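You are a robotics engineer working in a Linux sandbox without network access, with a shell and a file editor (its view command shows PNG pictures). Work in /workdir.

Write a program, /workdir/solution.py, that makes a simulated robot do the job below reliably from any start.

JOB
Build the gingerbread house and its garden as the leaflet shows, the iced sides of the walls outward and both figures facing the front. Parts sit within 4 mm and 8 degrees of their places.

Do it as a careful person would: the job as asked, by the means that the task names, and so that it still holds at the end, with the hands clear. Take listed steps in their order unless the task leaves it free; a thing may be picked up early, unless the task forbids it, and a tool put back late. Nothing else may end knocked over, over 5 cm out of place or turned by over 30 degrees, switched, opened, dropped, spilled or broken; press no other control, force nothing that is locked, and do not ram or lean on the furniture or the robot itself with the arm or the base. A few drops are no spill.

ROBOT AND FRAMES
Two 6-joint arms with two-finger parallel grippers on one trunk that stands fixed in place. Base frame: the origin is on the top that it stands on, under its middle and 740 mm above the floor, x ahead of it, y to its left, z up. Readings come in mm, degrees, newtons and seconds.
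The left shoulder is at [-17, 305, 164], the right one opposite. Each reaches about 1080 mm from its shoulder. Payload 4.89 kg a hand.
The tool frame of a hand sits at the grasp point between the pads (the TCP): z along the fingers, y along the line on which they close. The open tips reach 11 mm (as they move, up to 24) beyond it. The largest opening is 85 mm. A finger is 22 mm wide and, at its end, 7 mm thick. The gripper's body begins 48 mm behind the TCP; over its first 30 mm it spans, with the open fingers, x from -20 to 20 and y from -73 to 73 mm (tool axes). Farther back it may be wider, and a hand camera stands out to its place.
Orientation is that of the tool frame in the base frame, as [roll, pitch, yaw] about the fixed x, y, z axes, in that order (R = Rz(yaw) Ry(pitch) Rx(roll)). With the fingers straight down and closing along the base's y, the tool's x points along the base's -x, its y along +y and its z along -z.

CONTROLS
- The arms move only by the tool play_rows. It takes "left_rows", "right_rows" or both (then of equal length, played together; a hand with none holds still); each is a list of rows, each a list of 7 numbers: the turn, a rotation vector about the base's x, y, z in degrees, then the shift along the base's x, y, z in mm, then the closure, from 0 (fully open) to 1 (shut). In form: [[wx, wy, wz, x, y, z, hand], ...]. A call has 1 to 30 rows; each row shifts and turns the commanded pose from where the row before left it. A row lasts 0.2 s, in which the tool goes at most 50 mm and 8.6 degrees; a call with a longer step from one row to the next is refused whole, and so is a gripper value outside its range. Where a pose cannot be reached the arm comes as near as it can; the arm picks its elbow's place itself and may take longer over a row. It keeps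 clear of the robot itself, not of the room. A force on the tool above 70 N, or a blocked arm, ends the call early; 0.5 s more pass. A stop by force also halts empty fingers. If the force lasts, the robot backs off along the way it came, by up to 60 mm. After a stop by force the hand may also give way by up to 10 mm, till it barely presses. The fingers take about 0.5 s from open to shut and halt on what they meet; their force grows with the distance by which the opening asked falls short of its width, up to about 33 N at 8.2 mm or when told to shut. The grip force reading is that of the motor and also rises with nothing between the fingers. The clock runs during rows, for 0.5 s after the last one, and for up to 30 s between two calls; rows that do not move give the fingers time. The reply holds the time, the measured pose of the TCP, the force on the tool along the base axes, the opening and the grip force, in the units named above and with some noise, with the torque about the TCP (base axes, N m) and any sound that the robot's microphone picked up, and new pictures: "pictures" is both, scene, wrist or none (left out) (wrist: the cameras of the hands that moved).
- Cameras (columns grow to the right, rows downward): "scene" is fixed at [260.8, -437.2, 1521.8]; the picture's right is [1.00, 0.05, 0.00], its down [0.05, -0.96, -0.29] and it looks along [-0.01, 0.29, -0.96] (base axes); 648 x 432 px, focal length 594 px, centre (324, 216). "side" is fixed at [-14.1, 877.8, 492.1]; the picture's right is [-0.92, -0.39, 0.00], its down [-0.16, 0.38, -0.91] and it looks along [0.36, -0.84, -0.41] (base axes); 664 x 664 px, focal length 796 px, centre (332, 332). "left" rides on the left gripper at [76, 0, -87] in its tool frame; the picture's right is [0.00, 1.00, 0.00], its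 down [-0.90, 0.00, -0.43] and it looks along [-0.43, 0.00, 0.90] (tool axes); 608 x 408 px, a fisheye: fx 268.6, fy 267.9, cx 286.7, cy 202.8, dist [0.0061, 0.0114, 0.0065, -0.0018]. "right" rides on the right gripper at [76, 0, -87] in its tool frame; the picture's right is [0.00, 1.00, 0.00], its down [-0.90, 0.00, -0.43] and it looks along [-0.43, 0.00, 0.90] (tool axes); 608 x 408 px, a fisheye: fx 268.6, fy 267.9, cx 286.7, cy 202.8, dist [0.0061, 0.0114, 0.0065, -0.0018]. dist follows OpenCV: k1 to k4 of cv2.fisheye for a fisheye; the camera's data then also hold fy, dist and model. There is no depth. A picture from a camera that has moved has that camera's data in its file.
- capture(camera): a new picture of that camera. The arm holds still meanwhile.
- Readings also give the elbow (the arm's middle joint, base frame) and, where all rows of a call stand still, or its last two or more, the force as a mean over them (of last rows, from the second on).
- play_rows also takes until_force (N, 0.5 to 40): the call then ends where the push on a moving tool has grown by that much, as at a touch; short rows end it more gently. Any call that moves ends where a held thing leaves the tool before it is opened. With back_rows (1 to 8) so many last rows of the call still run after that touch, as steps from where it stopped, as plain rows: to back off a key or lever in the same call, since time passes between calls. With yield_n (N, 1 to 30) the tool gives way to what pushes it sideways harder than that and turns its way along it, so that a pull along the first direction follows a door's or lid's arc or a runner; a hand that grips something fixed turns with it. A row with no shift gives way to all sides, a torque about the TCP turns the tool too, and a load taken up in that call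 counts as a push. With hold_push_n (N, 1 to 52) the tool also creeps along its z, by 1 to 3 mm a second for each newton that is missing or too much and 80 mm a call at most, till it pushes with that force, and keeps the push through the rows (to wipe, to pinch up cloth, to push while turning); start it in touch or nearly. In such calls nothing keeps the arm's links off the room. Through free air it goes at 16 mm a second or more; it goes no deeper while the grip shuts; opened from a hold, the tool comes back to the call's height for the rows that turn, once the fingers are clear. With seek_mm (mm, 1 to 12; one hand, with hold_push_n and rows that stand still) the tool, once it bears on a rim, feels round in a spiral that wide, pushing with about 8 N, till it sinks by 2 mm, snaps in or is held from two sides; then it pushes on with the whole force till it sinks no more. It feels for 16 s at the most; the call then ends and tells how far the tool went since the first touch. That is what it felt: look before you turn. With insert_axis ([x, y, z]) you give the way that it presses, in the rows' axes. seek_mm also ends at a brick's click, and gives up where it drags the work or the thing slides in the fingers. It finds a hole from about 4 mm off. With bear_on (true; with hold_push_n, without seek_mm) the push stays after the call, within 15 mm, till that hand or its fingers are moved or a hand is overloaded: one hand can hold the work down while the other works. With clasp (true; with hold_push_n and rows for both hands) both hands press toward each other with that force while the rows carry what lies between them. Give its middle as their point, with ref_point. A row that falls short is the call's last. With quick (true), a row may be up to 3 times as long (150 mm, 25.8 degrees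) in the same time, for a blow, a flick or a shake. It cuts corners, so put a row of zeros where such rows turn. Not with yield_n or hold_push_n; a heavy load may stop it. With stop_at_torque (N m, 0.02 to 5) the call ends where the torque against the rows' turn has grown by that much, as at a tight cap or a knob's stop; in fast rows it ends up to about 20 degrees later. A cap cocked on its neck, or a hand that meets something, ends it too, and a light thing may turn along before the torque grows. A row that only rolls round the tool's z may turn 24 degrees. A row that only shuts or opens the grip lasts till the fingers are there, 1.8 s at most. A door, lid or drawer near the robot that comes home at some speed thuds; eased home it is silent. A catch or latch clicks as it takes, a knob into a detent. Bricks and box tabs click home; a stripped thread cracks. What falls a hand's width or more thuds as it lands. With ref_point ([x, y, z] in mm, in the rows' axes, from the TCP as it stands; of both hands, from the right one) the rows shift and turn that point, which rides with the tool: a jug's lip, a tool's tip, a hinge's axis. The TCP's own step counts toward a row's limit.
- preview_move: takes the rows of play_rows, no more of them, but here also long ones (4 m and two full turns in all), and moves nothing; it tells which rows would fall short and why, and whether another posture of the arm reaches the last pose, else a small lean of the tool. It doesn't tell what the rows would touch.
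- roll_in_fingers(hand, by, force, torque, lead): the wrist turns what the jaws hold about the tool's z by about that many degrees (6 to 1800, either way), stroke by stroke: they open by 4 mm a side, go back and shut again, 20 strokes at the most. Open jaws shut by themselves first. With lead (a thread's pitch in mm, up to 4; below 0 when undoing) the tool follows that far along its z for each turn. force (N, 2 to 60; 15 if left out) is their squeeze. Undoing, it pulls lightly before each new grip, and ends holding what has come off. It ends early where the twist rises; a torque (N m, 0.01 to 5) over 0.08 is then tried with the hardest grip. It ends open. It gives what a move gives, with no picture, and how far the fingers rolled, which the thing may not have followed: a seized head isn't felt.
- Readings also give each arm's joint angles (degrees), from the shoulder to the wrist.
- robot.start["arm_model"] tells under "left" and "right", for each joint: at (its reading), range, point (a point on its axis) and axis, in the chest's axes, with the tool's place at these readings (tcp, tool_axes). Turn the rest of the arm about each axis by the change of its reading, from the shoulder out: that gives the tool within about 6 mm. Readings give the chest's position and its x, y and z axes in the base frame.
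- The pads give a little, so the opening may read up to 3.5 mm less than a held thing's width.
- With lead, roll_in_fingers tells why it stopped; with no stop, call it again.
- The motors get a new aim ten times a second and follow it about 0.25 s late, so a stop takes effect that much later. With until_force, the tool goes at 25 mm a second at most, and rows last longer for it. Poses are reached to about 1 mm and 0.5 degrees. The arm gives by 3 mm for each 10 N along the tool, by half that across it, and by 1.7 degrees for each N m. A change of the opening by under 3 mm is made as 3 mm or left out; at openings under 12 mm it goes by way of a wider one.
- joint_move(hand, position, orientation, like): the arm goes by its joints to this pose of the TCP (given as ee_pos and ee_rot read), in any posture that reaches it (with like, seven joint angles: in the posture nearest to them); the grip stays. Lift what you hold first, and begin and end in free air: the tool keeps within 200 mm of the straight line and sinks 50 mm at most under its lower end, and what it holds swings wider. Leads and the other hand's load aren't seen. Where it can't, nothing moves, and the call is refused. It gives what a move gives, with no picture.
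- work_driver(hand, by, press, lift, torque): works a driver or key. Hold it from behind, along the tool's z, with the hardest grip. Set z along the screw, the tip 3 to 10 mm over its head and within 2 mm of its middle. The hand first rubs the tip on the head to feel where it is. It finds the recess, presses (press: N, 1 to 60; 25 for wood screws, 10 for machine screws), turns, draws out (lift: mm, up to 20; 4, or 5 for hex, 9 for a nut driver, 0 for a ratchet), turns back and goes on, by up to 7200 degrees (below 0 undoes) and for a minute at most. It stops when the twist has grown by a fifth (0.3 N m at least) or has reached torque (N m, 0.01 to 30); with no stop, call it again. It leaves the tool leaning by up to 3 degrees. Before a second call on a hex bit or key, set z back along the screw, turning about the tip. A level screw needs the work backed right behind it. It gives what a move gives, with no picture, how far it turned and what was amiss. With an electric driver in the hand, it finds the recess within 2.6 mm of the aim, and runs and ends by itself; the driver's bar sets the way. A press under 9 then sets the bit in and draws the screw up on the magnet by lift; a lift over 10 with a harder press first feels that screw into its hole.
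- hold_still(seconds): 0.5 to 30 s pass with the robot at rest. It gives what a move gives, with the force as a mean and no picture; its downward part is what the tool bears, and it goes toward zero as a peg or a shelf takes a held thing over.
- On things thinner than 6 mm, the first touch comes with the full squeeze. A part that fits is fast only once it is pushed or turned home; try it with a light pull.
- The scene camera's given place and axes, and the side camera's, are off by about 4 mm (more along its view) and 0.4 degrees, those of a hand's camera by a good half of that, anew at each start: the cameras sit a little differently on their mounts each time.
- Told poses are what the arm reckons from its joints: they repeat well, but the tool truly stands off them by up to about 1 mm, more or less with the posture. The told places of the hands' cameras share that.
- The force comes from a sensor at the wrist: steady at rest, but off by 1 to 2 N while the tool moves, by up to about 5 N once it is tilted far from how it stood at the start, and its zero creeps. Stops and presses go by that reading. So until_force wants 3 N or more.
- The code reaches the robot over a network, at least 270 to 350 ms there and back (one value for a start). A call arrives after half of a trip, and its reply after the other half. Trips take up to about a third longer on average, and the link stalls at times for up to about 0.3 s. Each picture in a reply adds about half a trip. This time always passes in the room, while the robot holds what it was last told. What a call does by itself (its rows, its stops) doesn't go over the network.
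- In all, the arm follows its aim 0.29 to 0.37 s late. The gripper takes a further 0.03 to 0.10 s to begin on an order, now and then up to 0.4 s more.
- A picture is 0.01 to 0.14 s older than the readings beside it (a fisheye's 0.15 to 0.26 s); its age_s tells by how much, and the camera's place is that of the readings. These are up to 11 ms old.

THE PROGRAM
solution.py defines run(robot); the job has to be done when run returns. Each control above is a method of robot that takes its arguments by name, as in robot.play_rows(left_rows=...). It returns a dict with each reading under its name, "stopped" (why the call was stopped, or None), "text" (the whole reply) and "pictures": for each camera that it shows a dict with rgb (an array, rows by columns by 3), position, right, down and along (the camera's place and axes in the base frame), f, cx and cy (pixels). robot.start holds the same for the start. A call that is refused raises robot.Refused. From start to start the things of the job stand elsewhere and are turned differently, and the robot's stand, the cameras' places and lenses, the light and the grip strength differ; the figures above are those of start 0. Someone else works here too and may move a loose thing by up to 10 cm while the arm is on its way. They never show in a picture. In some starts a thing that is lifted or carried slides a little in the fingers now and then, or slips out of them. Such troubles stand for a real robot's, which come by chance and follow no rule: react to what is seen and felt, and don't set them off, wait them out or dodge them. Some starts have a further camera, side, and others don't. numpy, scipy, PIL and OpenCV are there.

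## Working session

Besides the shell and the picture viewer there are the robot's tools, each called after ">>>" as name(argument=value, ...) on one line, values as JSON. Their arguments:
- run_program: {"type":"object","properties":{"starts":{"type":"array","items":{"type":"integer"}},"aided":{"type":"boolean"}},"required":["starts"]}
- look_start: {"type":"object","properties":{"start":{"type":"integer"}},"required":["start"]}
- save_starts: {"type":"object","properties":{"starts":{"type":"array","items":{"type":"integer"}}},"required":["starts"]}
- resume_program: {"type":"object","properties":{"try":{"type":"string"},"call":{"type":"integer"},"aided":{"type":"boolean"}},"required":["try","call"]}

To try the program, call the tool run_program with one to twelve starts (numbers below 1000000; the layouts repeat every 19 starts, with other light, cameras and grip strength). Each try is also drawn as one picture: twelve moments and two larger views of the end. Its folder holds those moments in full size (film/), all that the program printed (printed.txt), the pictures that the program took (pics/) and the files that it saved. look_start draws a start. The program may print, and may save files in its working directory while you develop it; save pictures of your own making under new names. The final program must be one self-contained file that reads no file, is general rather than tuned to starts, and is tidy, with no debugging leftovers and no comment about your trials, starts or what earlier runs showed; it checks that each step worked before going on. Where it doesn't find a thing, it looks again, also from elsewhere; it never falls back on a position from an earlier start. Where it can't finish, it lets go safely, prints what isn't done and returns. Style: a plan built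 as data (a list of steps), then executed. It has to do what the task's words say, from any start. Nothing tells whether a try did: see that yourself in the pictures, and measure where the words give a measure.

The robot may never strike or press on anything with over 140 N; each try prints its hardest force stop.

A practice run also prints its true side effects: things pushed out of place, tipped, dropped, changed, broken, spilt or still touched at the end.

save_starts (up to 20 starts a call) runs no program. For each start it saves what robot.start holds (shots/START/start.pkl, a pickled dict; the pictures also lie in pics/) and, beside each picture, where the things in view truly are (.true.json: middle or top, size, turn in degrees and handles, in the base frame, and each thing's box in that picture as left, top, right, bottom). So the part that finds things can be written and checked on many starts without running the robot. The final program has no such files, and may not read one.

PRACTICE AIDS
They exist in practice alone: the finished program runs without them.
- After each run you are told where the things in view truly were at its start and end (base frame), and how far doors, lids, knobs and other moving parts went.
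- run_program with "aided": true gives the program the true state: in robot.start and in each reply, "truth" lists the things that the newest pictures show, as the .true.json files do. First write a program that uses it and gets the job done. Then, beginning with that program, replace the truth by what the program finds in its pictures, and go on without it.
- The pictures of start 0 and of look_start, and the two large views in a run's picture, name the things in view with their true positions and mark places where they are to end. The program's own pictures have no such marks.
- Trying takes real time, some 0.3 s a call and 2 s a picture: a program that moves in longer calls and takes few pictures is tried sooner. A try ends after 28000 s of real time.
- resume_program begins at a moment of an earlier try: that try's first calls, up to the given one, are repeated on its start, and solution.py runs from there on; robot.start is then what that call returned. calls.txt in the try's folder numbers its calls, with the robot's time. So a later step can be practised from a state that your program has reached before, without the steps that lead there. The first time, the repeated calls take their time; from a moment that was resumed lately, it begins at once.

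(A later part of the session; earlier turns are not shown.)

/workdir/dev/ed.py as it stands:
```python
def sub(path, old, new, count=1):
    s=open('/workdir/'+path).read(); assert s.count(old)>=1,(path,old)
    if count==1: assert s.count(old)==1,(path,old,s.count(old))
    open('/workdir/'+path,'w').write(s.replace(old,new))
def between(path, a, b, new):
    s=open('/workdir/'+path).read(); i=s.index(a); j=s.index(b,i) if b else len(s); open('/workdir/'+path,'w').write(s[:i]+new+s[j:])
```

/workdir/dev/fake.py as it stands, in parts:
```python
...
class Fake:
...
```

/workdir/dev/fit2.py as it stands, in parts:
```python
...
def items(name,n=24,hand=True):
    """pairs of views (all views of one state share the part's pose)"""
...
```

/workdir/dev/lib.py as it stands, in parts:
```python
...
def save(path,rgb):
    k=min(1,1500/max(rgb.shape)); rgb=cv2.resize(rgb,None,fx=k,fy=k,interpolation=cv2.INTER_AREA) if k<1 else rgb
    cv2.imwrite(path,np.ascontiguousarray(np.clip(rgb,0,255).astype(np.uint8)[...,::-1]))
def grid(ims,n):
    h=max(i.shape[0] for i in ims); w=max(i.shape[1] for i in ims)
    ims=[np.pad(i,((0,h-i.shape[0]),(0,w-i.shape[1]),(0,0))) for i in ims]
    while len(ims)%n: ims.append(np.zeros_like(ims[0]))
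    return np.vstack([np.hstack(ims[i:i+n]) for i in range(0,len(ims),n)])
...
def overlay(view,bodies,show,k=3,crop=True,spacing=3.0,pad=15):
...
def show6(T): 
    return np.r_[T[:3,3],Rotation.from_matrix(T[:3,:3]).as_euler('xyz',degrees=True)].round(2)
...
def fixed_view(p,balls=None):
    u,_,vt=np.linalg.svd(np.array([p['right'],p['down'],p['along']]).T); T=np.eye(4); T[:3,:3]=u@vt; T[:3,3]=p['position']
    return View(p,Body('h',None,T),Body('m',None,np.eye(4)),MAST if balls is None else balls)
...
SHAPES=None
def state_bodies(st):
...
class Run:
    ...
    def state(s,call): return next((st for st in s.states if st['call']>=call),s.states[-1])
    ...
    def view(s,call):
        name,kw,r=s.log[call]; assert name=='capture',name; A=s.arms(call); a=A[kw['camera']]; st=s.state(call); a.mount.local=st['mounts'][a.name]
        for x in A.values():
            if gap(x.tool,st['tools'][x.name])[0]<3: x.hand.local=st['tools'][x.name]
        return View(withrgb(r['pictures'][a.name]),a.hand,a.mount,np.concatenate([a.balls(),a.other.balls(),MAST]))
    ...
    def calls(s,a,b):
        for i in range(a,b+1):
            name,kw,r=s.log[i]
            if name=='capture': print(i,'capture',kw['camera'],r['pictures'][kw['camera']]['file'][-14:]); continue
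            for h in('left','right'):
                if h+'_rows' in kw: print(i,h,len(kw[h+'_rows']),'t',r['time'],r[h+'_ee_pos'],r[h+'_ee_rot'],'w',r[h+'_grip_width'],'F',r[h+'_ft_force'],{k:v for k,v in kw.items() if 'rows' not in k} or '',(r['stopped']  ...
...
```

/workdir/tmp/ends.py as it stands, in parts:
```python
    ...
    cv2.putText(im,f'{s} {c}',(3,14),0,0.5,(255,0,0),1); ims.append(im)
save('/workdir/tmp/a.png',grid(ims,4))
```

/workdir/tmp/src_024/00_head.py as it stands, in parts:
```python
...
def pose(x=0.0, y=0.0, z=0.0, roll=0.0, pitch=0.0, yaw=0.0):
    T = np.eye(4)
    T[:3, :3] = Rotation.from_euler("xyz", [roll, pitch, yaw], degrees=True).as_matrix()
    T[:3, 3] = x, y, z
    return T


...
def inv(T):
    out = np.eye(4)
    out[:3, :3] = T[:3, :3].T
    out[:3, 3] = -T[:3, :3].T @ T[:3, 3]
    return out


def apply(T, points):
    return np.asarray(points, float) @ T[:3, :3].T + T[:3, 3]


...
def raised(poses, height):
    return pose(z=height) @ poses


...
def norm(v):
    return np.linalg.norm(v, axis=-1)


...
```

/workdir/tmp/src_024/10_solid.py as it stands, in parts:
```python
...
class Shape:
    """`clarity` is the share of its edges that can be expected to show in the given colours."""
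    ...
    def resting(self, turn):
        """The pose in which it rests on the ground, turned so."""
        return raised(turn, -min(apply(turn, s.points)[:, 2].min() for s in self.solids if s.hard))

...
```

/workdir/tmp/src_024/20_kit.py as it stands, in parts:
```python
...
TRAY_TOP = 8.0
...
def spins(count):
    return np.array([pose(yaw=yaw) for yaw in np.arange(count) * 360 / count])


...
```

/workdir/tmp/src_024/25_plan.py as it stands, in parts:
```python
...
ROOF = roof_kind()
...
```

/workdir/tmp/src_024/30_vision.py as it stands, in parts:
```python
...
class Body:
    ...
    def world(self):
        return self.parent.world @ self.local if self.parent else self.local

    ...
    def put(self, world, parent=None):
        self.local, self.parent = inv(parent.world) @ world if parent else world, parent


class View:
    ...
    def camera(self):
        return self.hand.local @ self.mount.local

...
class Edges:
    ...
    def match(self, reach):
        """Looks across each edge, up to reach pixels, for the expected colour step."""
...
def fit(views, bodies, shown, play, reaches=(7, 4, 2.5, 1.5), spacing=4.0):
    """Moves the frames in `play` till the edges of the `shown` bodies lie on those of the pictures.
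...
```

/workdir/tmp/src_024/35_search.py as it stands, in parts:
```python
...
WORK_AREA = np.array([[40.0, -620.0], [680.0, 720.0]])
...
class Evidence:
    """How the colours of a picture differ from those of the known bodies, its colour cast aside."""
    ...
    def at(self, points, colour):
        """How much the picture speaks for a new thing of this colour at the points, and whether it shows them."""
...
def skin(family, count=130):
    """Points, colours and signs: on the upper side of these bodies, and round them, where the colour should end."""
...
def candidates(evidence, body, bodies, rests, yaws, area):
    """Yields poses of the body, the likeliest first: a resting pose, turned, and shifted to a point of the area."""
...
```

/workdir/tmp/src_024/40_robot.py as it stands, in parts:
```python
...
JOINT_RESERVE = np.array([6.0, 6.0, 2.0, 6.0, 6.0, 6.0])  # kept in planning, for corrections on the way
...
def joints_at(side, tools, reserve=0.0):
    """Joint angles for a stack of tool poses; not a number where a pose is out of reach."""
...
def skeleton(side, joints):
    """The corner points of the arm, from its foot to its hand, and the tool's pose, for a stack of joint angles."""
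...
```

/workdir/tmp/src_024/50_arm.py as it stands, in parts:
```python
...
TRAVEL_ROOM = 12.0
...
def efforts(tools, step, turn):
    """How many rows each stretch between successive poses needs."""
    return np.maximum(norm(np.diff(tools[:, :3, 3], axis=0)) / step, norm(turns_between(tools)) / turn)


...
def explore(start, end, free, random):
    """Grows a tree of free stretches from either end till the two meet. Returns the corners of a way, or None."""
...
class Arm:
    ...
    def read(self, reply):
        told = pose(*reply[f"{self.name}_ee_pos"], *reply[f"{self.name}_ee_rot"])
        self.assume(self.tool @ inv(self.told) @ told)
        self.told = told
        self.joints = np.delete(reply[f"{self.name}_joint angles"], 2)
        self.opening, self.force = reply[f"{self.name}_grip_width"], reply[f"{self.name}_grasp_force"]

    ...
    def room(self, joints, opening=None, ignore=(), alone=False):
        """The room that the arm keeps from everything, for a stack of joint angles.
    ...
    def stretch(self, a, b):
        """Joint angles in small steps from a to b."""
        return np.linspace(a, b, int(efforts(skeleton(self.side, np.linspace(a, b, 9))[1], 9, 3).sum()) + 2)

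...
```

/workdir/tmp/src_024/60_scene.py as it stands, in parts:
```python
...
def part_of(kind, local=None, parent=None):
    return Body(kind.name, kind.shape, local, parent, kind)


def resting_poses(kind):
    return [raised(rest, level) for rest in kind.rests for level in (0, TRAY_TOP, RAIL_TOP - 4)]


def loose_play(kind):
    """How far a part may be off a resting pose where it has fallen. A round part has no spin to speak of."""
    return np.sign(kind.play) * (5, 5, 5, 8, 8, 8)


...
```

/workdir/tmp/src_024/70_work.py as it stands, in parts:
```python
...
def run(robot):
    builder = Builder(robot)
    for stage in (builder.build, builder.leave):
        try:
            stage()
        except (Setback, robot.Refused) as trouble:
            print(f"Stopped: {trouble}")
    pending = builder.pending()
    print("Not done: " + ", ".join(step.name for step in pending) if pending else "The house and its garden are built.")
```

```bash
cd /workdir; export OMP_NUM_THREADS=1; cat > tmp/e.py <<'EOF'
exec(open('/workdir/dev/ed.py').read())
between('/workdir/src/50_arm.py','    def route(self, end):','    def follow(self, joints):','''    def perils(self, starts, ends):
        """For the stretch from each start to each end, how long it is and how much harm a slip of the load would do.

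        A load is best carried low, and not over other parts."""
        tools = skeleton(self.side, np.linspace(starts[:, None], ends, 7, axis=2).reshape(-1, 6))[1]
        harm = np.ones(len(tools))
        if self.load:
            load = (tools @ inv(self.hold) @ np.r_[self.load.shape.middle, 1])[:, :3]
            parts = np.array([apply(body.world, body.shape.middle) for body in self.obstacles if body.kind and body is not self.load])
            harm = load[:, 2] * (1 + 2 * np.exp(-(norm(load[:, None, :2] - parts[:, :2]) / 60) ** 2).sum(1))
        perils = np.r_[efforts(tools, 42, 15) * (harm[1:] + harm[:-1]), 0]
        return perils.reshape(len(starts), len(ends), 7)[..., :-1].sum(2)

    def ways_to(self, end):
        """Yields the corners of ways that may be free, the least perilous first."""
        ends, vias = np.array([self.joints, end]), []
        for near, far in (ends, ends[::-1]):
            tools = skeleton(self.side, near + self.random.uniform(0, 0.5, (60, 1)) * (far - near))[1]
            tools[:, :3, 3] += self.random.normal([0, 0, 30], [60, 60, 40], (60, 3))
            above = [raised(skeleton(self.side, near)[1][0], height) for height in (25, 50, 110, 200)]
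            joints = joints_at(self.side, [*above, *tools[:60 * bool(self.load)]], JOINT_RESERVE / 2)
            vias.append(np.vstack([near, joints[self.room(joints) > TRAVEL_ROOM][:24]]))
        perils = self.perils(ends[:1], vias[0]).T + self.perils(*vias) + self.perils(vias[1], ends[1:]).T
        for first, second in zip(*np.unravel_index(np.argsort(perils, axis=None), perils.shape)):
            yield [self.joints, vias[0][first], vias[1][second], end]

    def route(self, end):
        """A free way to these joint angles, as a stack of joint angles, or None."""
        start_room, end_room = self.room([self.joints, end])
        if end_room < 0:
            return None
        known = {}

        def free(a, b):
            if (key := (*a, *b)) not in known:
                joints = self.stretch(a, b)
                needed = np.minimum(start_room + 0.3 * np.abs(joints - self.joints).max(1),
                                    end_room + 0.3 * np.abs(joints - end).max(1)).clip(None, TRAVEL_ROOM + 2) - 2
                known[key] = all((self.room(joints[first::4]) > needed[first::4]).all() for first in (2, 0, 1, 3))
            return known[key]

        ways = (way for way in self.ways_to(end) if free(*way[:2]) and free(*way[2:]) and free(*way[1:3]))
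        corners = next(ways, None) or explore(self.joints, end, free, self.random)
        return corners and np.concatenate([self.stretch(a, b) for a, b in zip(corners, corners[1:])])

''')
EOF
cat dev/ed.py | head -20; grep -n "solution\|src" dev/lib.py | head -3; cat > dev/carry.py <<'EOF'
# statistics of carried paths: carry.py N...
import sys
_a=sys.argv[1:]; __name__='x'
exec(open('/workdir/dev/fake.py').read())
_f=Arm.follow; ST=collections.defaultdict(list)
def follow(self,joints):
    if self.load:
        tools=skeleton(self.side,joints)[1]; P=(tools@inv(self.hold)@np.r_[self.load.shape.middle,1])[:,:3]; e=efforts(tools,42,15)
        Q=apply(inv(F.B.board.world),P)[1:]; over=(np.abs(Q[:,:2]-[0,36])<[55,55]).all(1)
        ST[self.load.name].append((e.sum(),(e*P[1:,2]).sum()/e.sum(),P[:,2].max(),(e*over).sum(),(e*over*Q[:,2]).sum()/((e*over).sum()+1e-6)))
    _f(self,joints)
Arm.follow=follow
for N in map(int,_a):
    F=Fake(N); OUT=[]; t=time.time(); run(F); print(N,f'sim {F.rows*.2:.0f} cpu {time.time()-t:.0f}',end='; ')
print()
for k,v in ST.items(): print(f'{k:20s}',len(v),'effort, mean z, max z, effort over house',np.mean(v,0).round(1)[:4],np.max(v,0).round(1)[:4])
EOF
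python3 dev/carry.py 0 2 4 12 14 > tmp/c0.txt 2>&1; python3 tmp/e.py; python3 dev/carry.py 0 2 4 12 14 > tmp/c1.txt 2>&1; grep -v "built" tmp/c0.txt;  grep -v "built" tmp/c1.txt
```

```text
def sub(path, old, new, count=1):
    s=open('/workdir/'+path).read(); assert s.count(old)>=1,(path,old)
    if count==1: assert s.count(old)==1,(path,old,s.count(old))
    open('/workdir/'+path,'w').write(s.replace(old,new))
def between(path, a, b, new):
    s=open('/workdir/'+path).read(); i=s.index(a); j=s.index(b,i) if b else len(s); open('/workdir/'+path,'w').write(s[:i]+new+s[j:])
2:for f in sorted(glob.glob('/workdir/src/*.py')):
Traceback (most recent call last):
  File "/workdir/dev/carry.py", line 14, in <module>
    F=Fake(N); OUT=[]; t=time.time(); run(F); print(N,f'sim {F.rows*.2:.0f} cpu {time.time()-t:.0f}',end='; ')
                                      ~~~^^^
  File "/workdir/src/70_work.py", line 435, in run
    stage()
    ~~~~~^^
  File "/workdir/src/70_work.py", line 410, in build
    self.review()
    ~~~~~~~~~~~^^
  File "/workdir/src/70_work.py", line 394, in review
    self.calibrate(views)
    ~~~~~~~~~~~~~~^^^^^^^
  File "/workdir/src/60_scene.py", line 153, in calibrate
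    close += self.watch(arm, corners, close)
             ~~~~~~~~~~^^^^^^^^^^^^^^^^^^^^^
  File "<string>", line 45, in watch
NameError: name 'VERB' is not defined
Traceback (most recent call last):
  File "/workdir/dev/carry.py", line 14, in <module>
    F=Fake(N); OUT=[]; t=time.time(); run(F); print(N,f'sim {F.rows*.2:.0f} cpu {time.time()-t:.0f}',end='; ')
                                      ~~~^^^
  File "/workdir/src/70_work.py", line 435, in run
    stage()
    ~~~~~^^
  File "/workdir/src/70_work.py", line 410, in build
    self.review()
    ~~~~~~~~~~~^^
  File "/workdir/src/70_work.py", line 394, in review
    self.calibrate(views)
    ~~~~~~~~~~~~~~^^^^^^^
  File "/workdir/src/60_scene.py", line 153, in calibrate
    close += self.watch(arm, corners, close)
             ~~~~~~~~~~^^^^^^^^^^^^^^^^^^^^^
  File "<string>", line 45, in watch
NameError: name 'VERB' is not definedTraceback (most recent call last):
  File "/workdir/tmp/e.py", line 2, in <module>
    between('/workdir/src/50_arm.py','    def route(self, end):','    def follow(self, joints):','''    def perils(self, starts, ends):
    ~~~~~~~^^^^^^^^^^^^^^^^^^^^^^^^^^^^^^^^^^^^^^^^^^^^^^^^^^^^^^^^^^^^^^^^^^^^^^^^^^^^^^^^^^^^^^^^^^^^^^^^^^^^^^^^^^^^^^^^^^^^^^^^^^^^
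            """For the stretch from each start to each end, how long it is and how much harm a slip of the load would do.
            ^^^^^^^^^^^^^^^^^^^^^^^^^^^^^^^^^^^^^^^^^^^^^^^^^^^^^^^^^^^^^^^^^^^^^^^^^^^^^^^^^^^^^^^^^^^^^^^^^^^^^^^^^^^^^
    ...<42 lines>...
    
    
    ''')
    ^^^^
  File "<string>", line 6, in between
FileNotFoundError: [Errno 2] No such file or directory: '/workdir//workdir/src/50_arm.py'
```

```bash
cd /workdir; export OMP_NUM_THREADS=1; sed -i 's/^_f=Arm.follow;/VERB=False; _f=Arm.follow;/' dev/carry.py; sed -i "s#/workdir/src#src#" tmp/e.py; python3 dev/carry.py 0 2 4 12 14 > tmp/c0.txt 2>&1 & sleep 5; python3 tmp/e.py; python3 dev/carry.py 0 2 4 12 14 > tmp/c1.txt 2>&1; wait; sed 's/The house and its garden are built.//' tmp/c0.txt | tr '\n' '|' | sed 's/;  *|/; /g' | tr '|' '\n' | tail -14;  sed 's/The house and its garden are built.//' tmp/c1.txt | tr '\n' '|' | sed 's/;  *|/; /g' | tr '|' '\n' | tail -14
```

```text
0 sim 912 cpu 68; 2 sim 990 cpu 86; 4 sim 939 cpu 71; 12 sim 927 cpu 53; 14 sim 951 cpu 120; gable                10 effort, mean z, max z, effort over house [  9.7 132.9 141.    1.7] [ 14.4 153.9 173.4   3. ]
wall                 10 effort, mean z, max z, effort over house [  8.9 136.1 180.    2.1] [ 16.3 169.4 215.    4.7]
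roof panel           10 effort, mean z, max z, effort over house [ 12.5 159.  208.9   4.6] [ 20.1 183.4 243.5   7.2]
candy stick          5 effort, mean z, max z, effort over house [  8.  135.  178.4   2. ] [ 10.2 159.  206.    2.8]
forked tree half     10 effort, mean z, max z, effort over house [ 10.8  94.6 104.2   0. ] [ 18.  162.4 190.    0. ]
pointed tree half    10 effort, mean z, max z, effort over house [ 10.4 125.9 152.2   0. ] [ 17.9 198.9 248.    0.4]
gingerbread man      5 effort, mean z, max z, effort over house [ 13.6 133.4 171.3   0.8] [ 23.5 179.5 195.4   4.1]
snowman              5 effort, mean z, max z, effort over house [ 11.4 136.8 176.9   0.6] [ 13.5 152.5 192.5   2.9]
orange lollipop      5 effort, mean z, max z, effort over house [ 14.6 112.3 143.    0.6] [ 21.  128.7 193.    2.9]
purple lollipop      5 effort, mean z, max z, effort over house [ 14.4 126.1 179.5   0.5] [ 23.9 207.8 283.    2.5]
fence                12 effort, mean z, max z, effort over house [ 12.5 121.7 155.6   0.3] [ 24.7 207.3 368.4   2.6]

0 sim 933 cpu 76; 2 sim 976 cpu 92; 4 sim 940 cpu 82; 12 sim 945 cpu 57; 14 sim 939 cpu 126; gable                10 effort, mean z, max z, effort over house [  8.5 107.8 121.    2. ] [ 12.  135.  166.3   6.6]
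wall                 10 effort, mean z, max z, effort over house [  8.6 121.  165.3   1.2] [ 16.3 137.2 167.4   2.3]
roof panel           10 effort, mean z, max z, effort over house [ 11.8 131.3 169.3   1.5] [ 19.5 166.6 212.6   2.7]
candy stick          5 effort, mean z, max z, effort over house [  8.2 108.  158.1   1.6] [ 13.4 116.8 166.5   1.7]
forked tree half     10 effort, mean z, max z, effort over house [ 9.8 81.7 92.   0. ] [ 18.  102.3 139.6   0. ]
pointed tree half    10 effort, mean z, max z, effort over house [  9.8 120.1 157.4   0. ] [ 16.  186.8 277.7   0. ]
gingerbread man      5 effort, mean z, max z, effort over house [ 11.9 105.7 134.    0. ] [ 20.9 134.2 192.1   0. ]
snowman              5 effort, mean z, max z, effort over house [ 10.4  93.8 111.6   0. ] [ 14.  140.4 190.2   0. ]
orange lollipop      5 effort, mean z, max z, effort over house [12.3 77.3 92.3  0. ] [ 18.7 103.6 129.7   0. ]
purple lollipop      5 effort, mean z, max z, effort over house [ 11.9  79.5 111.8   0.6] [ 20.3 144.9 208.8   2.8]
fence                12 effort, mean z, max z, effort over house [ 12.2  97.7 125.3   0.1] [ 20.4 206.4 298.9   1.8]
```

```bash
cd /workdir; export OMP_NUM_THREADS=1; cat > tmp/e.py <<'EOF'
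exec(open('/workdir/dev/ed.py').read())
between('src/50_arm.py','    def ways_to(self, end):','    def follow(self, joints):','''    def ways_to(self, end):
        """The corners of ways that are worth trying, the least perilous first."""
        ends, vias = np.array([self.joints, end]), []
        for near, far in (ends, ends[::-1]):
            above = [raised(skeleton(self.side, near)[1][0], height) for height in (25, 50, 110, 200)]
            aside = skeleton(self.side, near + self.random.uniform(0, 0.5, (70, 1)) * (far - near))[1]
            aside[:, :3, 3] += self.random.normal([0, 0, 30], [60, 60, 40], (70, 3))
            joints = joints_at(self.side, [*above, *aside] if self.load else above, JOINT_RESERVE / 2)
            vias.append([tuple(via) for via in (near, *joints[self.room(joints) > TRAVEL_ROOM][:24])])
        firsts, seconds = map(np.array, vias)
        perils = self.perils(ends[:1], firsts).T + self.perils(firsts, seconds) + self.perils(seconds, ends[1:]).T
        ways = list(itertools.product(vias[0][:1], *vias, vias[1][:1]))
        return [ways[index] for index in np.argsort(perils, axis=None)]

    def route(self, end):
        """A free way to these joint angles, as a stack of joint angles, or None. Near its ends it may be tighter."""
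        start_room, end_room = self.room([self.joints, end])
        if end_room < 0:
            return None

        def free(a, b, margin=TRAVEL_ROOM):
            joints = self.stretch(a, b)
            needed = np.minimum(start_room + 0.3 * np.abs(joints - self.joints).max(1),
                                end_room + 0.3 * np.abs(joints - end).max(1)).clip(None, margin + 2) - 2
            return all((self.room(joints[first::4]) > needed[first::4]).all() for first in (2, 0, 1, 3))

        known, ways = functools.cache(free), self.ways_to(end)
        free_ways = (way for margin in (TRAVEL_ROOM + 7, TRAVEL_ROOM) for way in ways
                     if all(known(way[k], way[k + 1], margin) for k in (0, 2, 1)))
        corners = next(free_ways, None) or explore(self.joints, end, free, self.random)
        return corners and np.concatenate([self.stretch(a, b) for a, b in zip(corners, corners[1:])])

''')
EOF
python3 tmp/e.py; python3 dev/carry.py 0 2 4 > tmp/c0.txt 2>&1 & python3 dev/carry.py 12 14 > tmp/c1.txt 2>&1; wait; sed 's/The house and its garden are built.//' tmp/c0.txt | tr '\n' '|' | sed 's/;  *|/; /g' | tr '|' '\n' | tail -12;  sed 's/The house and its garden are built.//' tmp/c1.txt | tr '\n' '|' | sed 's/;  *|/; /g' | tr '|' '\n' | tail -12 | head -4
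```

```text
0 sim 915 cpu 84; 2 sim 973 cpu 101; 4 sim 926 cpu 100; gable                6 effort, mean z, max z, effort over house [  7.9 109.3 120.7   1.4] [ 11.9 132.1 174.7   4.6]
wall                 6 effort, mean z, max z, effort over house [  9.  125.3 171.3   1.3] [ 13.3 146.1 194.1   2.1]
roof panel           6 effort, mean z, max z, effort over house [ 11.6 128.5 162.    1. ] [ 19.7 155.6 188.9   1.7]
candy stick          3 effort, mean z, max z, effort over house [  8.7 120.  157.9   1.7] [ 12.7 124.5 161.6   1.7]
forked tree half     6 effort, mean z, max z, effort over house [ 11.4  90.5 109.1   0. ] [ 18. 105. 133.   0.]
pointed tree half    6 effort, mean z, max z, effort over house [ 10.  127.5 157.3   0. ] [ 18.5 151.5 205.8   0. ]
gingerbread man      3 effort, mean z, max z, effort over house [ 12.5 107.4 126.    0. ] [ 19.  134.2 153.7   0. ]
snowman              3 effort, mean z, max z, effort over house [ 11.1 112.8 135.    0. ] [ 16.5 150.6 191.3   0. ]
orange lollipop      3 effort, mean z, max z, effort over house [ 14.4  99.  145.5   0. ] [ 18.6 125.6 211.3   0. ]
purple lollipop      3 effort, mean z, max z, effort over house [ 12.9 103.  165.6   0.9] [ 20.  156.8 283.    2.8]
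fence                8 effort, mean z, max z, effort over house [ 11.8 113.5 137.8   0.4] [ 26.4 273.7 376.    3.4]

12 sim 924 cpu 71; 14 sim 937 cpu 132; gable                4 effort, mean z, max z, effort over house [  9.9 125.7 141.2   2.6] [ 12.1 138.8 165.8   3.5]
wall                 4 effort, mean z, max z, effort over house [  8.7 117.5 165.    1. ] [ 16.4 121.8 165.    1.2]
roof panel           4 effort, mean z, max z, effort over house [ 12.  145.7 188.6   2.3] [ 14.8 149.7 198.5   3.6]
```

```bash
cd /workdir; export OMP_NUM_THREADS=1; sed -n 106,140p dev/lib.py; cat dev/seek.py | head -30; python3 - <<'EOF'
exec(open('/workdir/dev/lib.py').read())
for s,a,b in ((52,800,880),(57,288,293),(57,715,724),(59,276,325),(60,372,430),(61,270,300)):
    R=Run(f'024_start{s}'); print(s,[(c,int(R.view(c).camera[2,3])) for c in range(a,min(b,len(R.log))) if R.log[c][0]=='capture' and R.view(c).camera[2,3]<400])
    t=[x for x in R.log[-1][2].get('truth',[])][:1]
EOF
```

```text
def state_bodies(st):
    global SHAPES
    if SHAPES is None:
        SHAPES={k.name:k for k in globals().values() if isinstance(k,Kind)}; SHAPES['board']=board_shape(); SHAPES['leaflet']=leaflet_shape(); SHAPES[1]=tray_shape(1); SHAPES[-1]=tray_shape(-1)
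    B=[]; nt=0
    for n,T,par in st['bodies']:
        if n=='tray': s=SHAPES[(-1,1)[nt]]; nt+=1
        else: s=SHAPES[n]
        b=Body(n,s.shape,T,None,s) if isinstance(s,Kind) else Body(n,s,T); b.par=par; B.append(b)
    return B
class Run:
    def __init__(s,name):
        s.dir=glob.glob(f'/workdir/runs/{name}')[0]; s.log=recorded(s.dir); s.states=pickle.load(open(s.dir+'/states.pkl','rb'))
    def state(s,call): return next((st for st in s.states if st['call']>=call),s.states[-1])
    def arms(s,call):
        rb=_R(); rb.start=s.log[0][2]; L,R=Arm(rb,'left',[]),Arm(rb,'right',[]); L.other,R.other=R,L; A={'left':L,'right':R}
        for name,kw,r in s.log[1:call+1]:
            for a in A.values():
                if a.name+'_ee_pos' in r and a.name+'_rows' in kw: a.read(r)
        return A
    def view(s,call):
        name,kw,r=s.log[call]; assert name=='capture',name; A=s.arms(call); a=A[kw['camera']]; st=s.state(call); a.mount.local=st['mounts'][a.name]
        for x in A.values():
            if gap(x.tool,st['tools'][x.name])[0]<3: x.hand.local=st['tools'][x.name]
        return View(withrgb(r['pictures'][a.name]),a.hand,a.mount,np.concatenate([a.balls(),a.other.balls(),MAST]))
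    def show(s,call,names,k=3,pad=15,near=None):
        v=s.view(call); B=state_bodies(s.state(call)); bd=next(b for b in B if b.name=='board')
        sel=[b for b in B if any(n in b.name for n in names) and (b.par in('hand','board') or b.name=='board' or near=='all')]
        return overlay(v,B,sel,k=k,pad=pad)
    def calls(s,a,b):
        for i in range(a,b+1):
            name,kw,r=s.log[i]
            if name=='capture': print(i,'capture',kw['camera'],r['pictures'][kw['camera']]['file'][-14:]); continue
            for h in('left','right'):
                if h+'_rows' in kw: print(i,h,len(kw[h+'_rows']),'t',r['time'],r[h+'_ee_pos'],r[h+'_ee_rot'],'w',r[h+'_grip_width'],'F',r[h+'_ft_force'],{k:v for k,v in kw.items() if 'rows' not in k} or '',(r['stopped'] or '')[:30])
exec(open('/workdir/dev/lib.py').read())
def trial(R,calls,name,truth=None):
    B=state_bodies(R.state(calls[-1])); B=[b for b in B if b.name!=name]; kind=SHAPES[name]; body=part_of(kind)
    views=[R.view(c) for c in calls]; known=B; evidence=[Evidence(v,known) for v in views]; out=[]
    C=list(itertools.islice(candidates(evidence,body,B,resting_poses(kind),(0,360),WORK_AREA),24))
    for T in C+([truth] if truth is not None else []):
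        body.put(T); match=fit(views,known+[body],[body],{body:loose_play(kind)},(9,6,4,2.5,1.5))[body]
        points,colours,signs=skin([body]); values,shown=np.sum([e.at(points[signs>0],colours[signs>0]) for e in evidence],axis=(0,2))
        match.share>0.3 and out.append(f'#{next((i for i,c in enumerate(C) if c is T),-1)}'+f'{body.world[:2,3].round()} {match.share:.2f}{0.7*values/(shown+10):+.2f}')
    print(calls,*out)
if __name__=='__main__':
    R=Run('019_start39'); caps=[c for c in range(386,553) if R.log[c][0]=='capture']; T=pose(485.9,-253.4,3.2,-89.4,-0.2,-74.4)
    for calls in ([389,393,397,401],[406,411,415,419],[423,427,432]): trial(R,calls,'snowman',T)
52 [(806, 192), (808, 129), (811, 136), (813, 136), (831, 134), (833, 164), (851, 163), (853, 100), (872, 192), (874, 129), (877, 103), (879, 101)]
57 [(288, 189), (290, 193), (292, 201)]
57 [(721, 208), (723, 163)]
59 [(278, 188), (280, 189), (298, 123), (300, 198), (304, 212), (322, 166), (324, 135)]
60 [(377, 197), (379, 147), (426, 188), (428, 141)]
61 []
```

```bash
cd /workdir; export OMP_NUM_THREADS=1; cat > tmp/e.py <<'EOF'
exec(open('/workdir/dev/ed.py').read())
sub('src/60_scene.py','''def loose_play(kind):''','''def leaning_poses(kind):
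    turns = [pose(roll=tilt) @ pose(yaw=azimuth) for tilt in (20, 40, 60, 80) for azimuth in range(0, 360, 45)]
    return [raised(kind.shape.resting(turn @ rest), TRAY_TOP) for rest in kind.rests[:2] for turn in turns]


def loose_play(kind):''')
EOF
python3 tmp/e.py; cat > dev/lean.py <<'EOF'
exec(open('/workdir/dev/lib.py').read())
ims=[]
def trial(run,calls,name,at,drop=None):
    R=Run(run); B=state_bodies(R.state(calls[-1])); kind=SHAPES[name]; at=np.array(at,float)
    B=[b for b in B if not (b.name==name and b.par is None and norm(b.world[:2,3]-at)<70)]; body=part_of(kind)
    views=[R.view(c) for c in calls]; evidence=[Evidence(v,B) for v in views]; area=at+[[-50],[50]]; best=None
    for rests in (resting_poses(kind),leaning_poses(kind)):
        t=time.time(); C=list(itertools.islice(candidates(evidence,body,B,rests,(0,360),area),16)); t1=time.time()-t; out=[]
        for i,T in enumerate(C):
            body.put(T)
            m=fit(views,B+[body],[body],{body:loose_play(kind)},(9,5,2.5,1.5))[body]; m2=fit(views,B+[body],[body],{body:loose_play(kind)},(9,5,2.5,1.5))[body]
            out.append((m2.score,i,m.share,m2.share,m2.expected,body.world.copy()))
        out.sort(key=lambda o:-o[0]); best=max([best or out[0],out[0]],key=lambda o:o[0])
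        print(run,calls,f'{t1:.0f}s/{time.time()-t:.0f}s',*(f'#{o[1]} {o[2]:.2f}>{o[3]:.2f}/{o[4]:.0f}' for o in out[:3]),show6(out[0][5]))
    body.put(best[5]); ims.extend(cv2.resize(overlay(v,B+[body],[body],k=2,pad=25),(300,300)) for v in views[:2])
if __name__=='__main__':
    trial('024_start52',[811,813],'gingerbread man',(324,445))
    trial('024_start52',[877,879],'gingerbread man',(324,445))
    trial('024_start59',[298,300],'roof panel',(314,200))
    trial('024_start57',[721,723],'roof panel',(240,120))
    trial('024_start60',[377,379],'roof panel',apply([T for n,T,p in Run('024_start60').states[-1]['bodies'] if n=='board'][0],[0,36,0])[:2])
    save('/workdir/tmp/a.png',grid(ims,5))
EOF
python3 dev/lean.py
```

```text
024_start52 [811, 813] 1s/4s #3 0.25>0.30/174 #13 0.00>0.00/0 #15 0.00>0.00/0 [304.94 489.32  21.16 100.2   -2.15   7.59]
024_start52 [811, 813] 5s/7s #0 0.84>0.84/210 #3 0.60>0.59/312 #2 0.38>0.43/216 [321.4  413.25  24.16   2.26 -81.98 -96.83]
024_start52 [877, 879] 1s/3s #0 0.23>0.27/105 #5 0.27>0.27/187 #3 0.18>0.18/89 [283.46 476.73  13.19  93.98  -0.67  35.74]
024_start52 [877, 879] 4s/7s #2 0.31>0.46/214 #3 0.44>0.44/168 #0 0.39>0.42/193 [ 317.21  414.22   23.21   64.28  -68.27 -163.02]
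024_start59 [298, 300] 1s/6s #0 0.28>0.30/200 #1 0.19>0.28/234 #8 0.14>0.14/67 [ 314.15  213.5    20.34  149.12   -0.3  -114.09]
024_start59 [298, 300] 8s/15s #5 0.37>0.38/327 #15 0.31>0.33/228 #1 0.24>0.23/275 [313.94 210.77  28.95 178.21  -5.56 -91.92]
024_start57 [721, 723] 1s/6s #12 0.09>0.13/126 #10 0.17>0.20/226 #9 0.11>0.12/136 [ 219.69  152.33   19.84  175.38   11.69 -107.17]
024_start57 [721, 723] 8s/16s #4 0.87>0.87/2140 #0 0.36>0.38/400 #1 0.16>0.22/327 [203.56 123.89  47.66   0.03 -34.64 170.73]
024_start60 [377, 379] 1s/6s #5 0.32>0.32/315 #7 0.31>0.33/177 #15 0.12>0.08/44 [ 337.57  101.56   28.49 -178.58   12.76  -91.7 ]
024_start60 [377, 379] 8s/14s #0 0.37>0.37/319 #4 0.37>0.35/384 #9 0.12>0.22/228 [ 339.12  144.33   47.91 -179.96  -25.14  -90.55]
```

View /workdir/tmp/a.png

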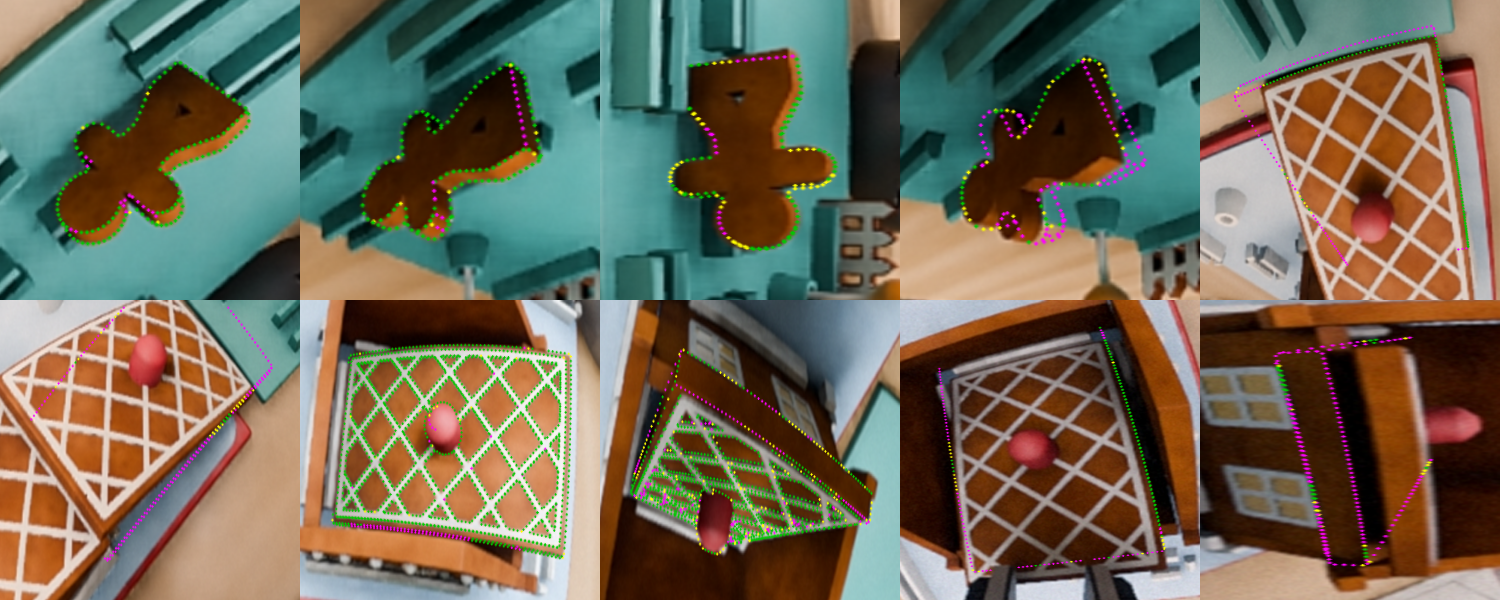

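```bash
cd /workdir; export OMP_NUM_THREADS=1; sed -n 30,58p src/10_solid.py; cat > dev/lean.py <<'EOF'
exec(open('/workdir/dev/lib.py').read())
ims=[]
def trial(run,calls,name,at,drop=None):
    R=Run(run); B=state_bodies(R.state(calls[-1])); kind=SHAPES[name]; at=np.array(at,float)
    B=[b for b in B if not (b.name==name and b.par is None and norm(b.world[:2,3]-at)<70)]; body=part_of(kind)
    plain=Shape(kind.shape.solids[:2],spins(2)) if kind is ROOF else kind.shape
    views=[R.view(c) for c in calls]; evidence=[Evidence(v,B) for v in views]; area=at+[[-50],[50]]; best=None
    for rests in (resting_poses(kind)+leaning_poses(kind),):
        body.shape=plain
        t=time.time(); C=list(itertools.islice(candidates(evidence,body,B,rests,(0,360),area),24)); t1=time.time()-t; out=[]
        for i,T in enumerate(C):
            body.put(T); body.shape=plain
            m=fit(views,B+[body],[body],{body:2*loose_play(kind)},(20,14,9,5,2.5))[body]; body.shape=kind.shape; m2=fit(views,B+[body],[body],{body:loose_play(kind)},(9,5,2.5,1.5))[body]
            out.append((m2.score,i,m.share,m2.share,m2.expected,body.world.copy()))
        out.sort(key=lambda o:-o[0]); best=max([best or out[0],out[0]],key=lambda o:o[0])
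        print(run,calls,f'{t1:.0f}s/{time.time()-t:.0f}s',*(f'#{o[1]} {o[2]:.2f}>{o[3]:.2f}/{o[4]:.0f}' for o in out[:4]),show6(out[0][5]))
    body.put(best[5]); ims.extend(cv2.resize(overlay(v,B+[body],[body],k=2,pad=25),(300,300)) for v in views[:2])
if __name__=='__main__':
    house=apply([T for n,T,p in Run('024_start60').states[-1]['bodies'] if n=='board'][0],[0,36,0])[:2]
    for c in ([811,813],[877,879],[831,833],[851,853]): trial('024_start52',c,'gingerbread man',(324,445))
    for c in ([298,300],[278,280],[322,324]): trial('024_start59',c,'roof panel',(314,200))
    trial('024_start57',[721,723],'roof panel',(240,120))
    for c in ([377,379],[426,428]): trial('024_start60',c,'roof panel',house)
    save('/workdir/tmp/a.png',grid(ims,5))
EOF
python3 dev/lean.py
```

```text
        self.low, self.high = self.points.min(0), self.points.max(0)


class Shape:
    """`clarity` is the share of its edges that can be expected to show in the given colours."""

    def __init__(self, solids, symmetries=np.eye(4)[None], clarity=1.0):
        self.solids, self.symmetries, self.clarity = solids, symmetries, clarity
        self.ends = np.concatenate([s.points[s.edges[:, :2]] for s in solids])
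        self.sides = np.concatenate([s.planes[s.edges[:, 2:], :3] for s in solids])
        self.lows = np.array([s.low for s in solids])
        self.highs = np.array([s.high for s in solids])
        self.low, self.high = self.lows.min(0), self.highs.max(0)
        self.middle, self.radius = (self.low + self.high) / 2, norm(self.high - self.low) / 2

    def balls(self):
        """Small balls along the edges."""
        edges = np.concatenate([s.points[s.edges[:, :2]] for s in self.solids if s.hard])
        points = np.concatenate([np.linspace(a, b, int(norm(b - a) / 4) + 2) for a, b in edges])
        _, first = np.unique(np.round(points / 6), axis=0, return_index=True)
        return np.c_[points[first], np.full(len(first), 0.5)]

    def outline(self):
        """A few points that stand for it."""
        return self.balls[::len(self.balls) // 25 + 1, :3]

    def resting(self, turn):
024_start52 [811, 813] 6s/10s #0 0.84>0.84/210 #2 0.74>0.84/210 #3 0.59>0.59/312 #5 0.31>0.33/178 [321.4  413.25  24.16   2.31 -81.97 -96.87]
024_start52 [877, 879] 6s/10s #0 0.78>0.84/205 #2 0.53>0.84/204 #3 0.46>0.82/197 #5 0.29>0.30/199 [320.76 413.67  24.03   2.69 -82.04 -97.39]
024_start52 [831, 833] 6s/10s #0 0.84>0.84/253 #2 0.71>0.71/269 #5 0.34>0.34/202 #20 0.25>0.25/1 [321.66 413.57  23.82   2.17 -82.06 -96.33]
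024_start52 [851, 853] 6s/9s #0 0.33>0.33/148 #17 0.20>0.37/41 #3 0.27>0.28/29 #8 0.00>0.00/0 [310.46 415.5   14.41  85.23  -9.96 178.29]
024_start59 [298, 300] 8s/19s #3 0.50>0.93/2425 #18 0.33>0.34/282 #16 0.25>0.26/134 #4 0.28>0.28/317 [314.41 208.47  38.07   0.12 -37.43 -90.52]
024_start59 [278, 280] 8s/18s #3 0.43>0.87/2247 #0 0.53>0.56/290 #4 0.38>0.37/272 #13 0.41>0.32/256 [314.19 208.06  37.83   0.11 -37.33 -90.54]
024_start59 [322, 324] 8s/19s #13 0.35>0.30/252 #7 0.23>0.24/216 #6 0.18>0.18/162 #0 0.20>0.20/231 [338.48 227.06  21.09 155.66   5.83  -3.95]
024_start57 [721, 723] 8s/18s #2 0.44>0.87/2137 #0 0.23>0.27/359 #12 0.13>0.17/190 #1 0.22>0.20/267 [203.56 123.9   47.66  -0.03  34.64  -9.27]
024_start60 [377, 379] 8s/17s #0 0.65>0.70/1503 #1 0.48>0.43/320 #5 0.37>0.35/383 #11 0.36>0.36/190 [339.56 133.57  47.59  -0.21  34.96  89.9 ]
024_start60 [426, 428] 8s/15s #22 0.31>0.52/5 #18 0.25>0.25/1 #9 0.00>0.00/3 #10 0.22>0.27/67 [313.42 156.64   2.55   1.97  -3.14  -0.3 ]
```

```bash
cd /workdir; export OMP_NUM_THREADS=1; cat > dev/seek.py <<'EOF'
exec(open('/workdir/dev/lib.py').read())
def trial(run,after,name,at,k=0):
    R=Run(run); caps=[c for c in range(after,len(R.log)) if R.log[c][0]=='capture' and R.log[c][2]['pictures'][R.log[c][1]['camera']]['position'][2]>380]; calls=caps[4*k:4*k+4]
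    B=state_bodies(R.state(calls[-1])); kind=SHAPES[name]; at=np.array(at,float); B=[b for b in B if not (b.name==name and b.par is None and norm(b.world[:2,3]-at)<70)]; body=part_of(kind)
    views=[R.view(c) for c in calls]; known=B; evidence=[Evidence(v,known) for v in views]
    plain=Shape(kind.shape.solids[:2],spins(2)) if kind is ROOF else kind.shape
    for shape in {kind.shape,plain}:
        body.shape=shape; out=[]; t=time.time()
        C=list(itertools.islice(candidates(evidence,body,B,resting_poses(kind),(0,360),WORK_AREA),24))
        for i,T in enumerate(C):
            body.put(T); body.shape=shape; match=fit(views,known+[body],[body],{body:loose_play(kind)},(9,6,4,2.5,1.5))[body]
            points,colours,signs=skin([body]); values,shown=np.sum([e.at(points[signs>0],colours[signs>0]) for e in evidence],axis=(0,2))
            out.append((match.share+0.7*values/(shown+10),f'#{i} d{norm(apply(body.world,shape.middle)[:2]-at):.0f} {match.share:.2f}{0.7*values/(shown+10):+.2f}'))
        print(run[-2:],k,'plain' if shape is not kind.shape else 'full ','first d',[int(norm(apply(T,shape.middle)[:2]-at)) for T in C[:7:3]],*[o[1]+' |' for o in sorted(out)[::-1][:3]],f'{time.time()-t:.0f}s')
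if __name__=='__main__':
    for k in (0,1):
        trial('024_start61',271,'roof panel',(180,0),k); trial('024_start57',192,'roof panel',(204,124),k); trial('024_start59',260,'roof panel',(314,208),k);trial('024_start60',320,'roof panel',(339,133),k)
EOF
python3 dev/seek.py
```

```text
61 0 full  first d [9, 396, 772] #1 d11 0.39+0.02 | #4 d6 0.22-0.01 | #0 d9 0.16-0.04 | 12s
61 0 plain first d [9, 396, 772] #1 d11 0.41+0.01 | #4 d6 0.22-0.01 | #0 d9 0.16-0.04 | 10s
57 0 full  first d [712, 706, 1] #3 d705 0.40+0.18 | #4 d717 0.36+0.15 | #9 d689 0.33+0.12 | 13s
57 0 plain first d [712, 706, 2] #3 d705 0.40+0.18 | #4 d717 0.36+0.15 | #8 d14 0.29+0.07 | 11s
59 0 full  first d [600, 591, 11] #7 d31 0.63+0.07 | #1 d590 0.27+0.13 | #0 d600 0.31+0.08 | 13s
59 0 plain first d [600, 29, 32] #6 d31 0.63+0.07 | #0 d600 0.32+0.08 | #2 d3 0.32+0.01 | 11s
60 0 full  first d [19, 14, 36] #3 d13 0.36+0.07 | #17 d262 0.37-0.02 | #2 d19 0.28+0.04 | 13s
60 0 plain first d [17, 3, 580] #17 d261 0.36-0.02 | #5 d19 0.28+0.04 | #1 d20 0.22+0.07 | 11s
61 1 full  first d [401, 137, 403] #23 d677 0.43-0.09 | #4 d656 0.53-0.24 | #18 d660 0.44-0.17 | 12s
61 1 plain first d [401, 137, 699] #4 d656 0.47-0.21 | #6 d700 0.45-0.23 | #1 d669 0.36-0.18 | 10s
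57 1 full  first d [4, 3, 172] #2 d1 0.30+0.17 | #15 d197 0.41+0.01 | #20 d203 0.36+0.04 | 13s
57 1 plain first d [2, 7, 172] #3 d1 0.30+0.17 | #15 d197 0.41+0.01 | #20 d203 0.36+0.04 | 11s
59 1 full  first d [600, 597, 11] #3 d598 0.39+0.17 | #2 d23 0.45+0.04 | #4 d21 0.36+0.06 | 13s
59 1 plain first d [600, 4, 29] #4 d23 0.45+0.04 | #3 d7 0.43+0.02 | #5 d597 0.29+0.14 | 11s
60 1 full  first d [3, 8, 34] #1 d6 0.25+0.08 | #6 d32 0.23+0.09 | #0 d5 0.20+0.09 | 13s
60 1 plain first d [3, 8, 34] #1 d6 0.25+0.08 | #6 d32 0.23+0.09 | #0 d5 0.20+0.09 | 11s
```

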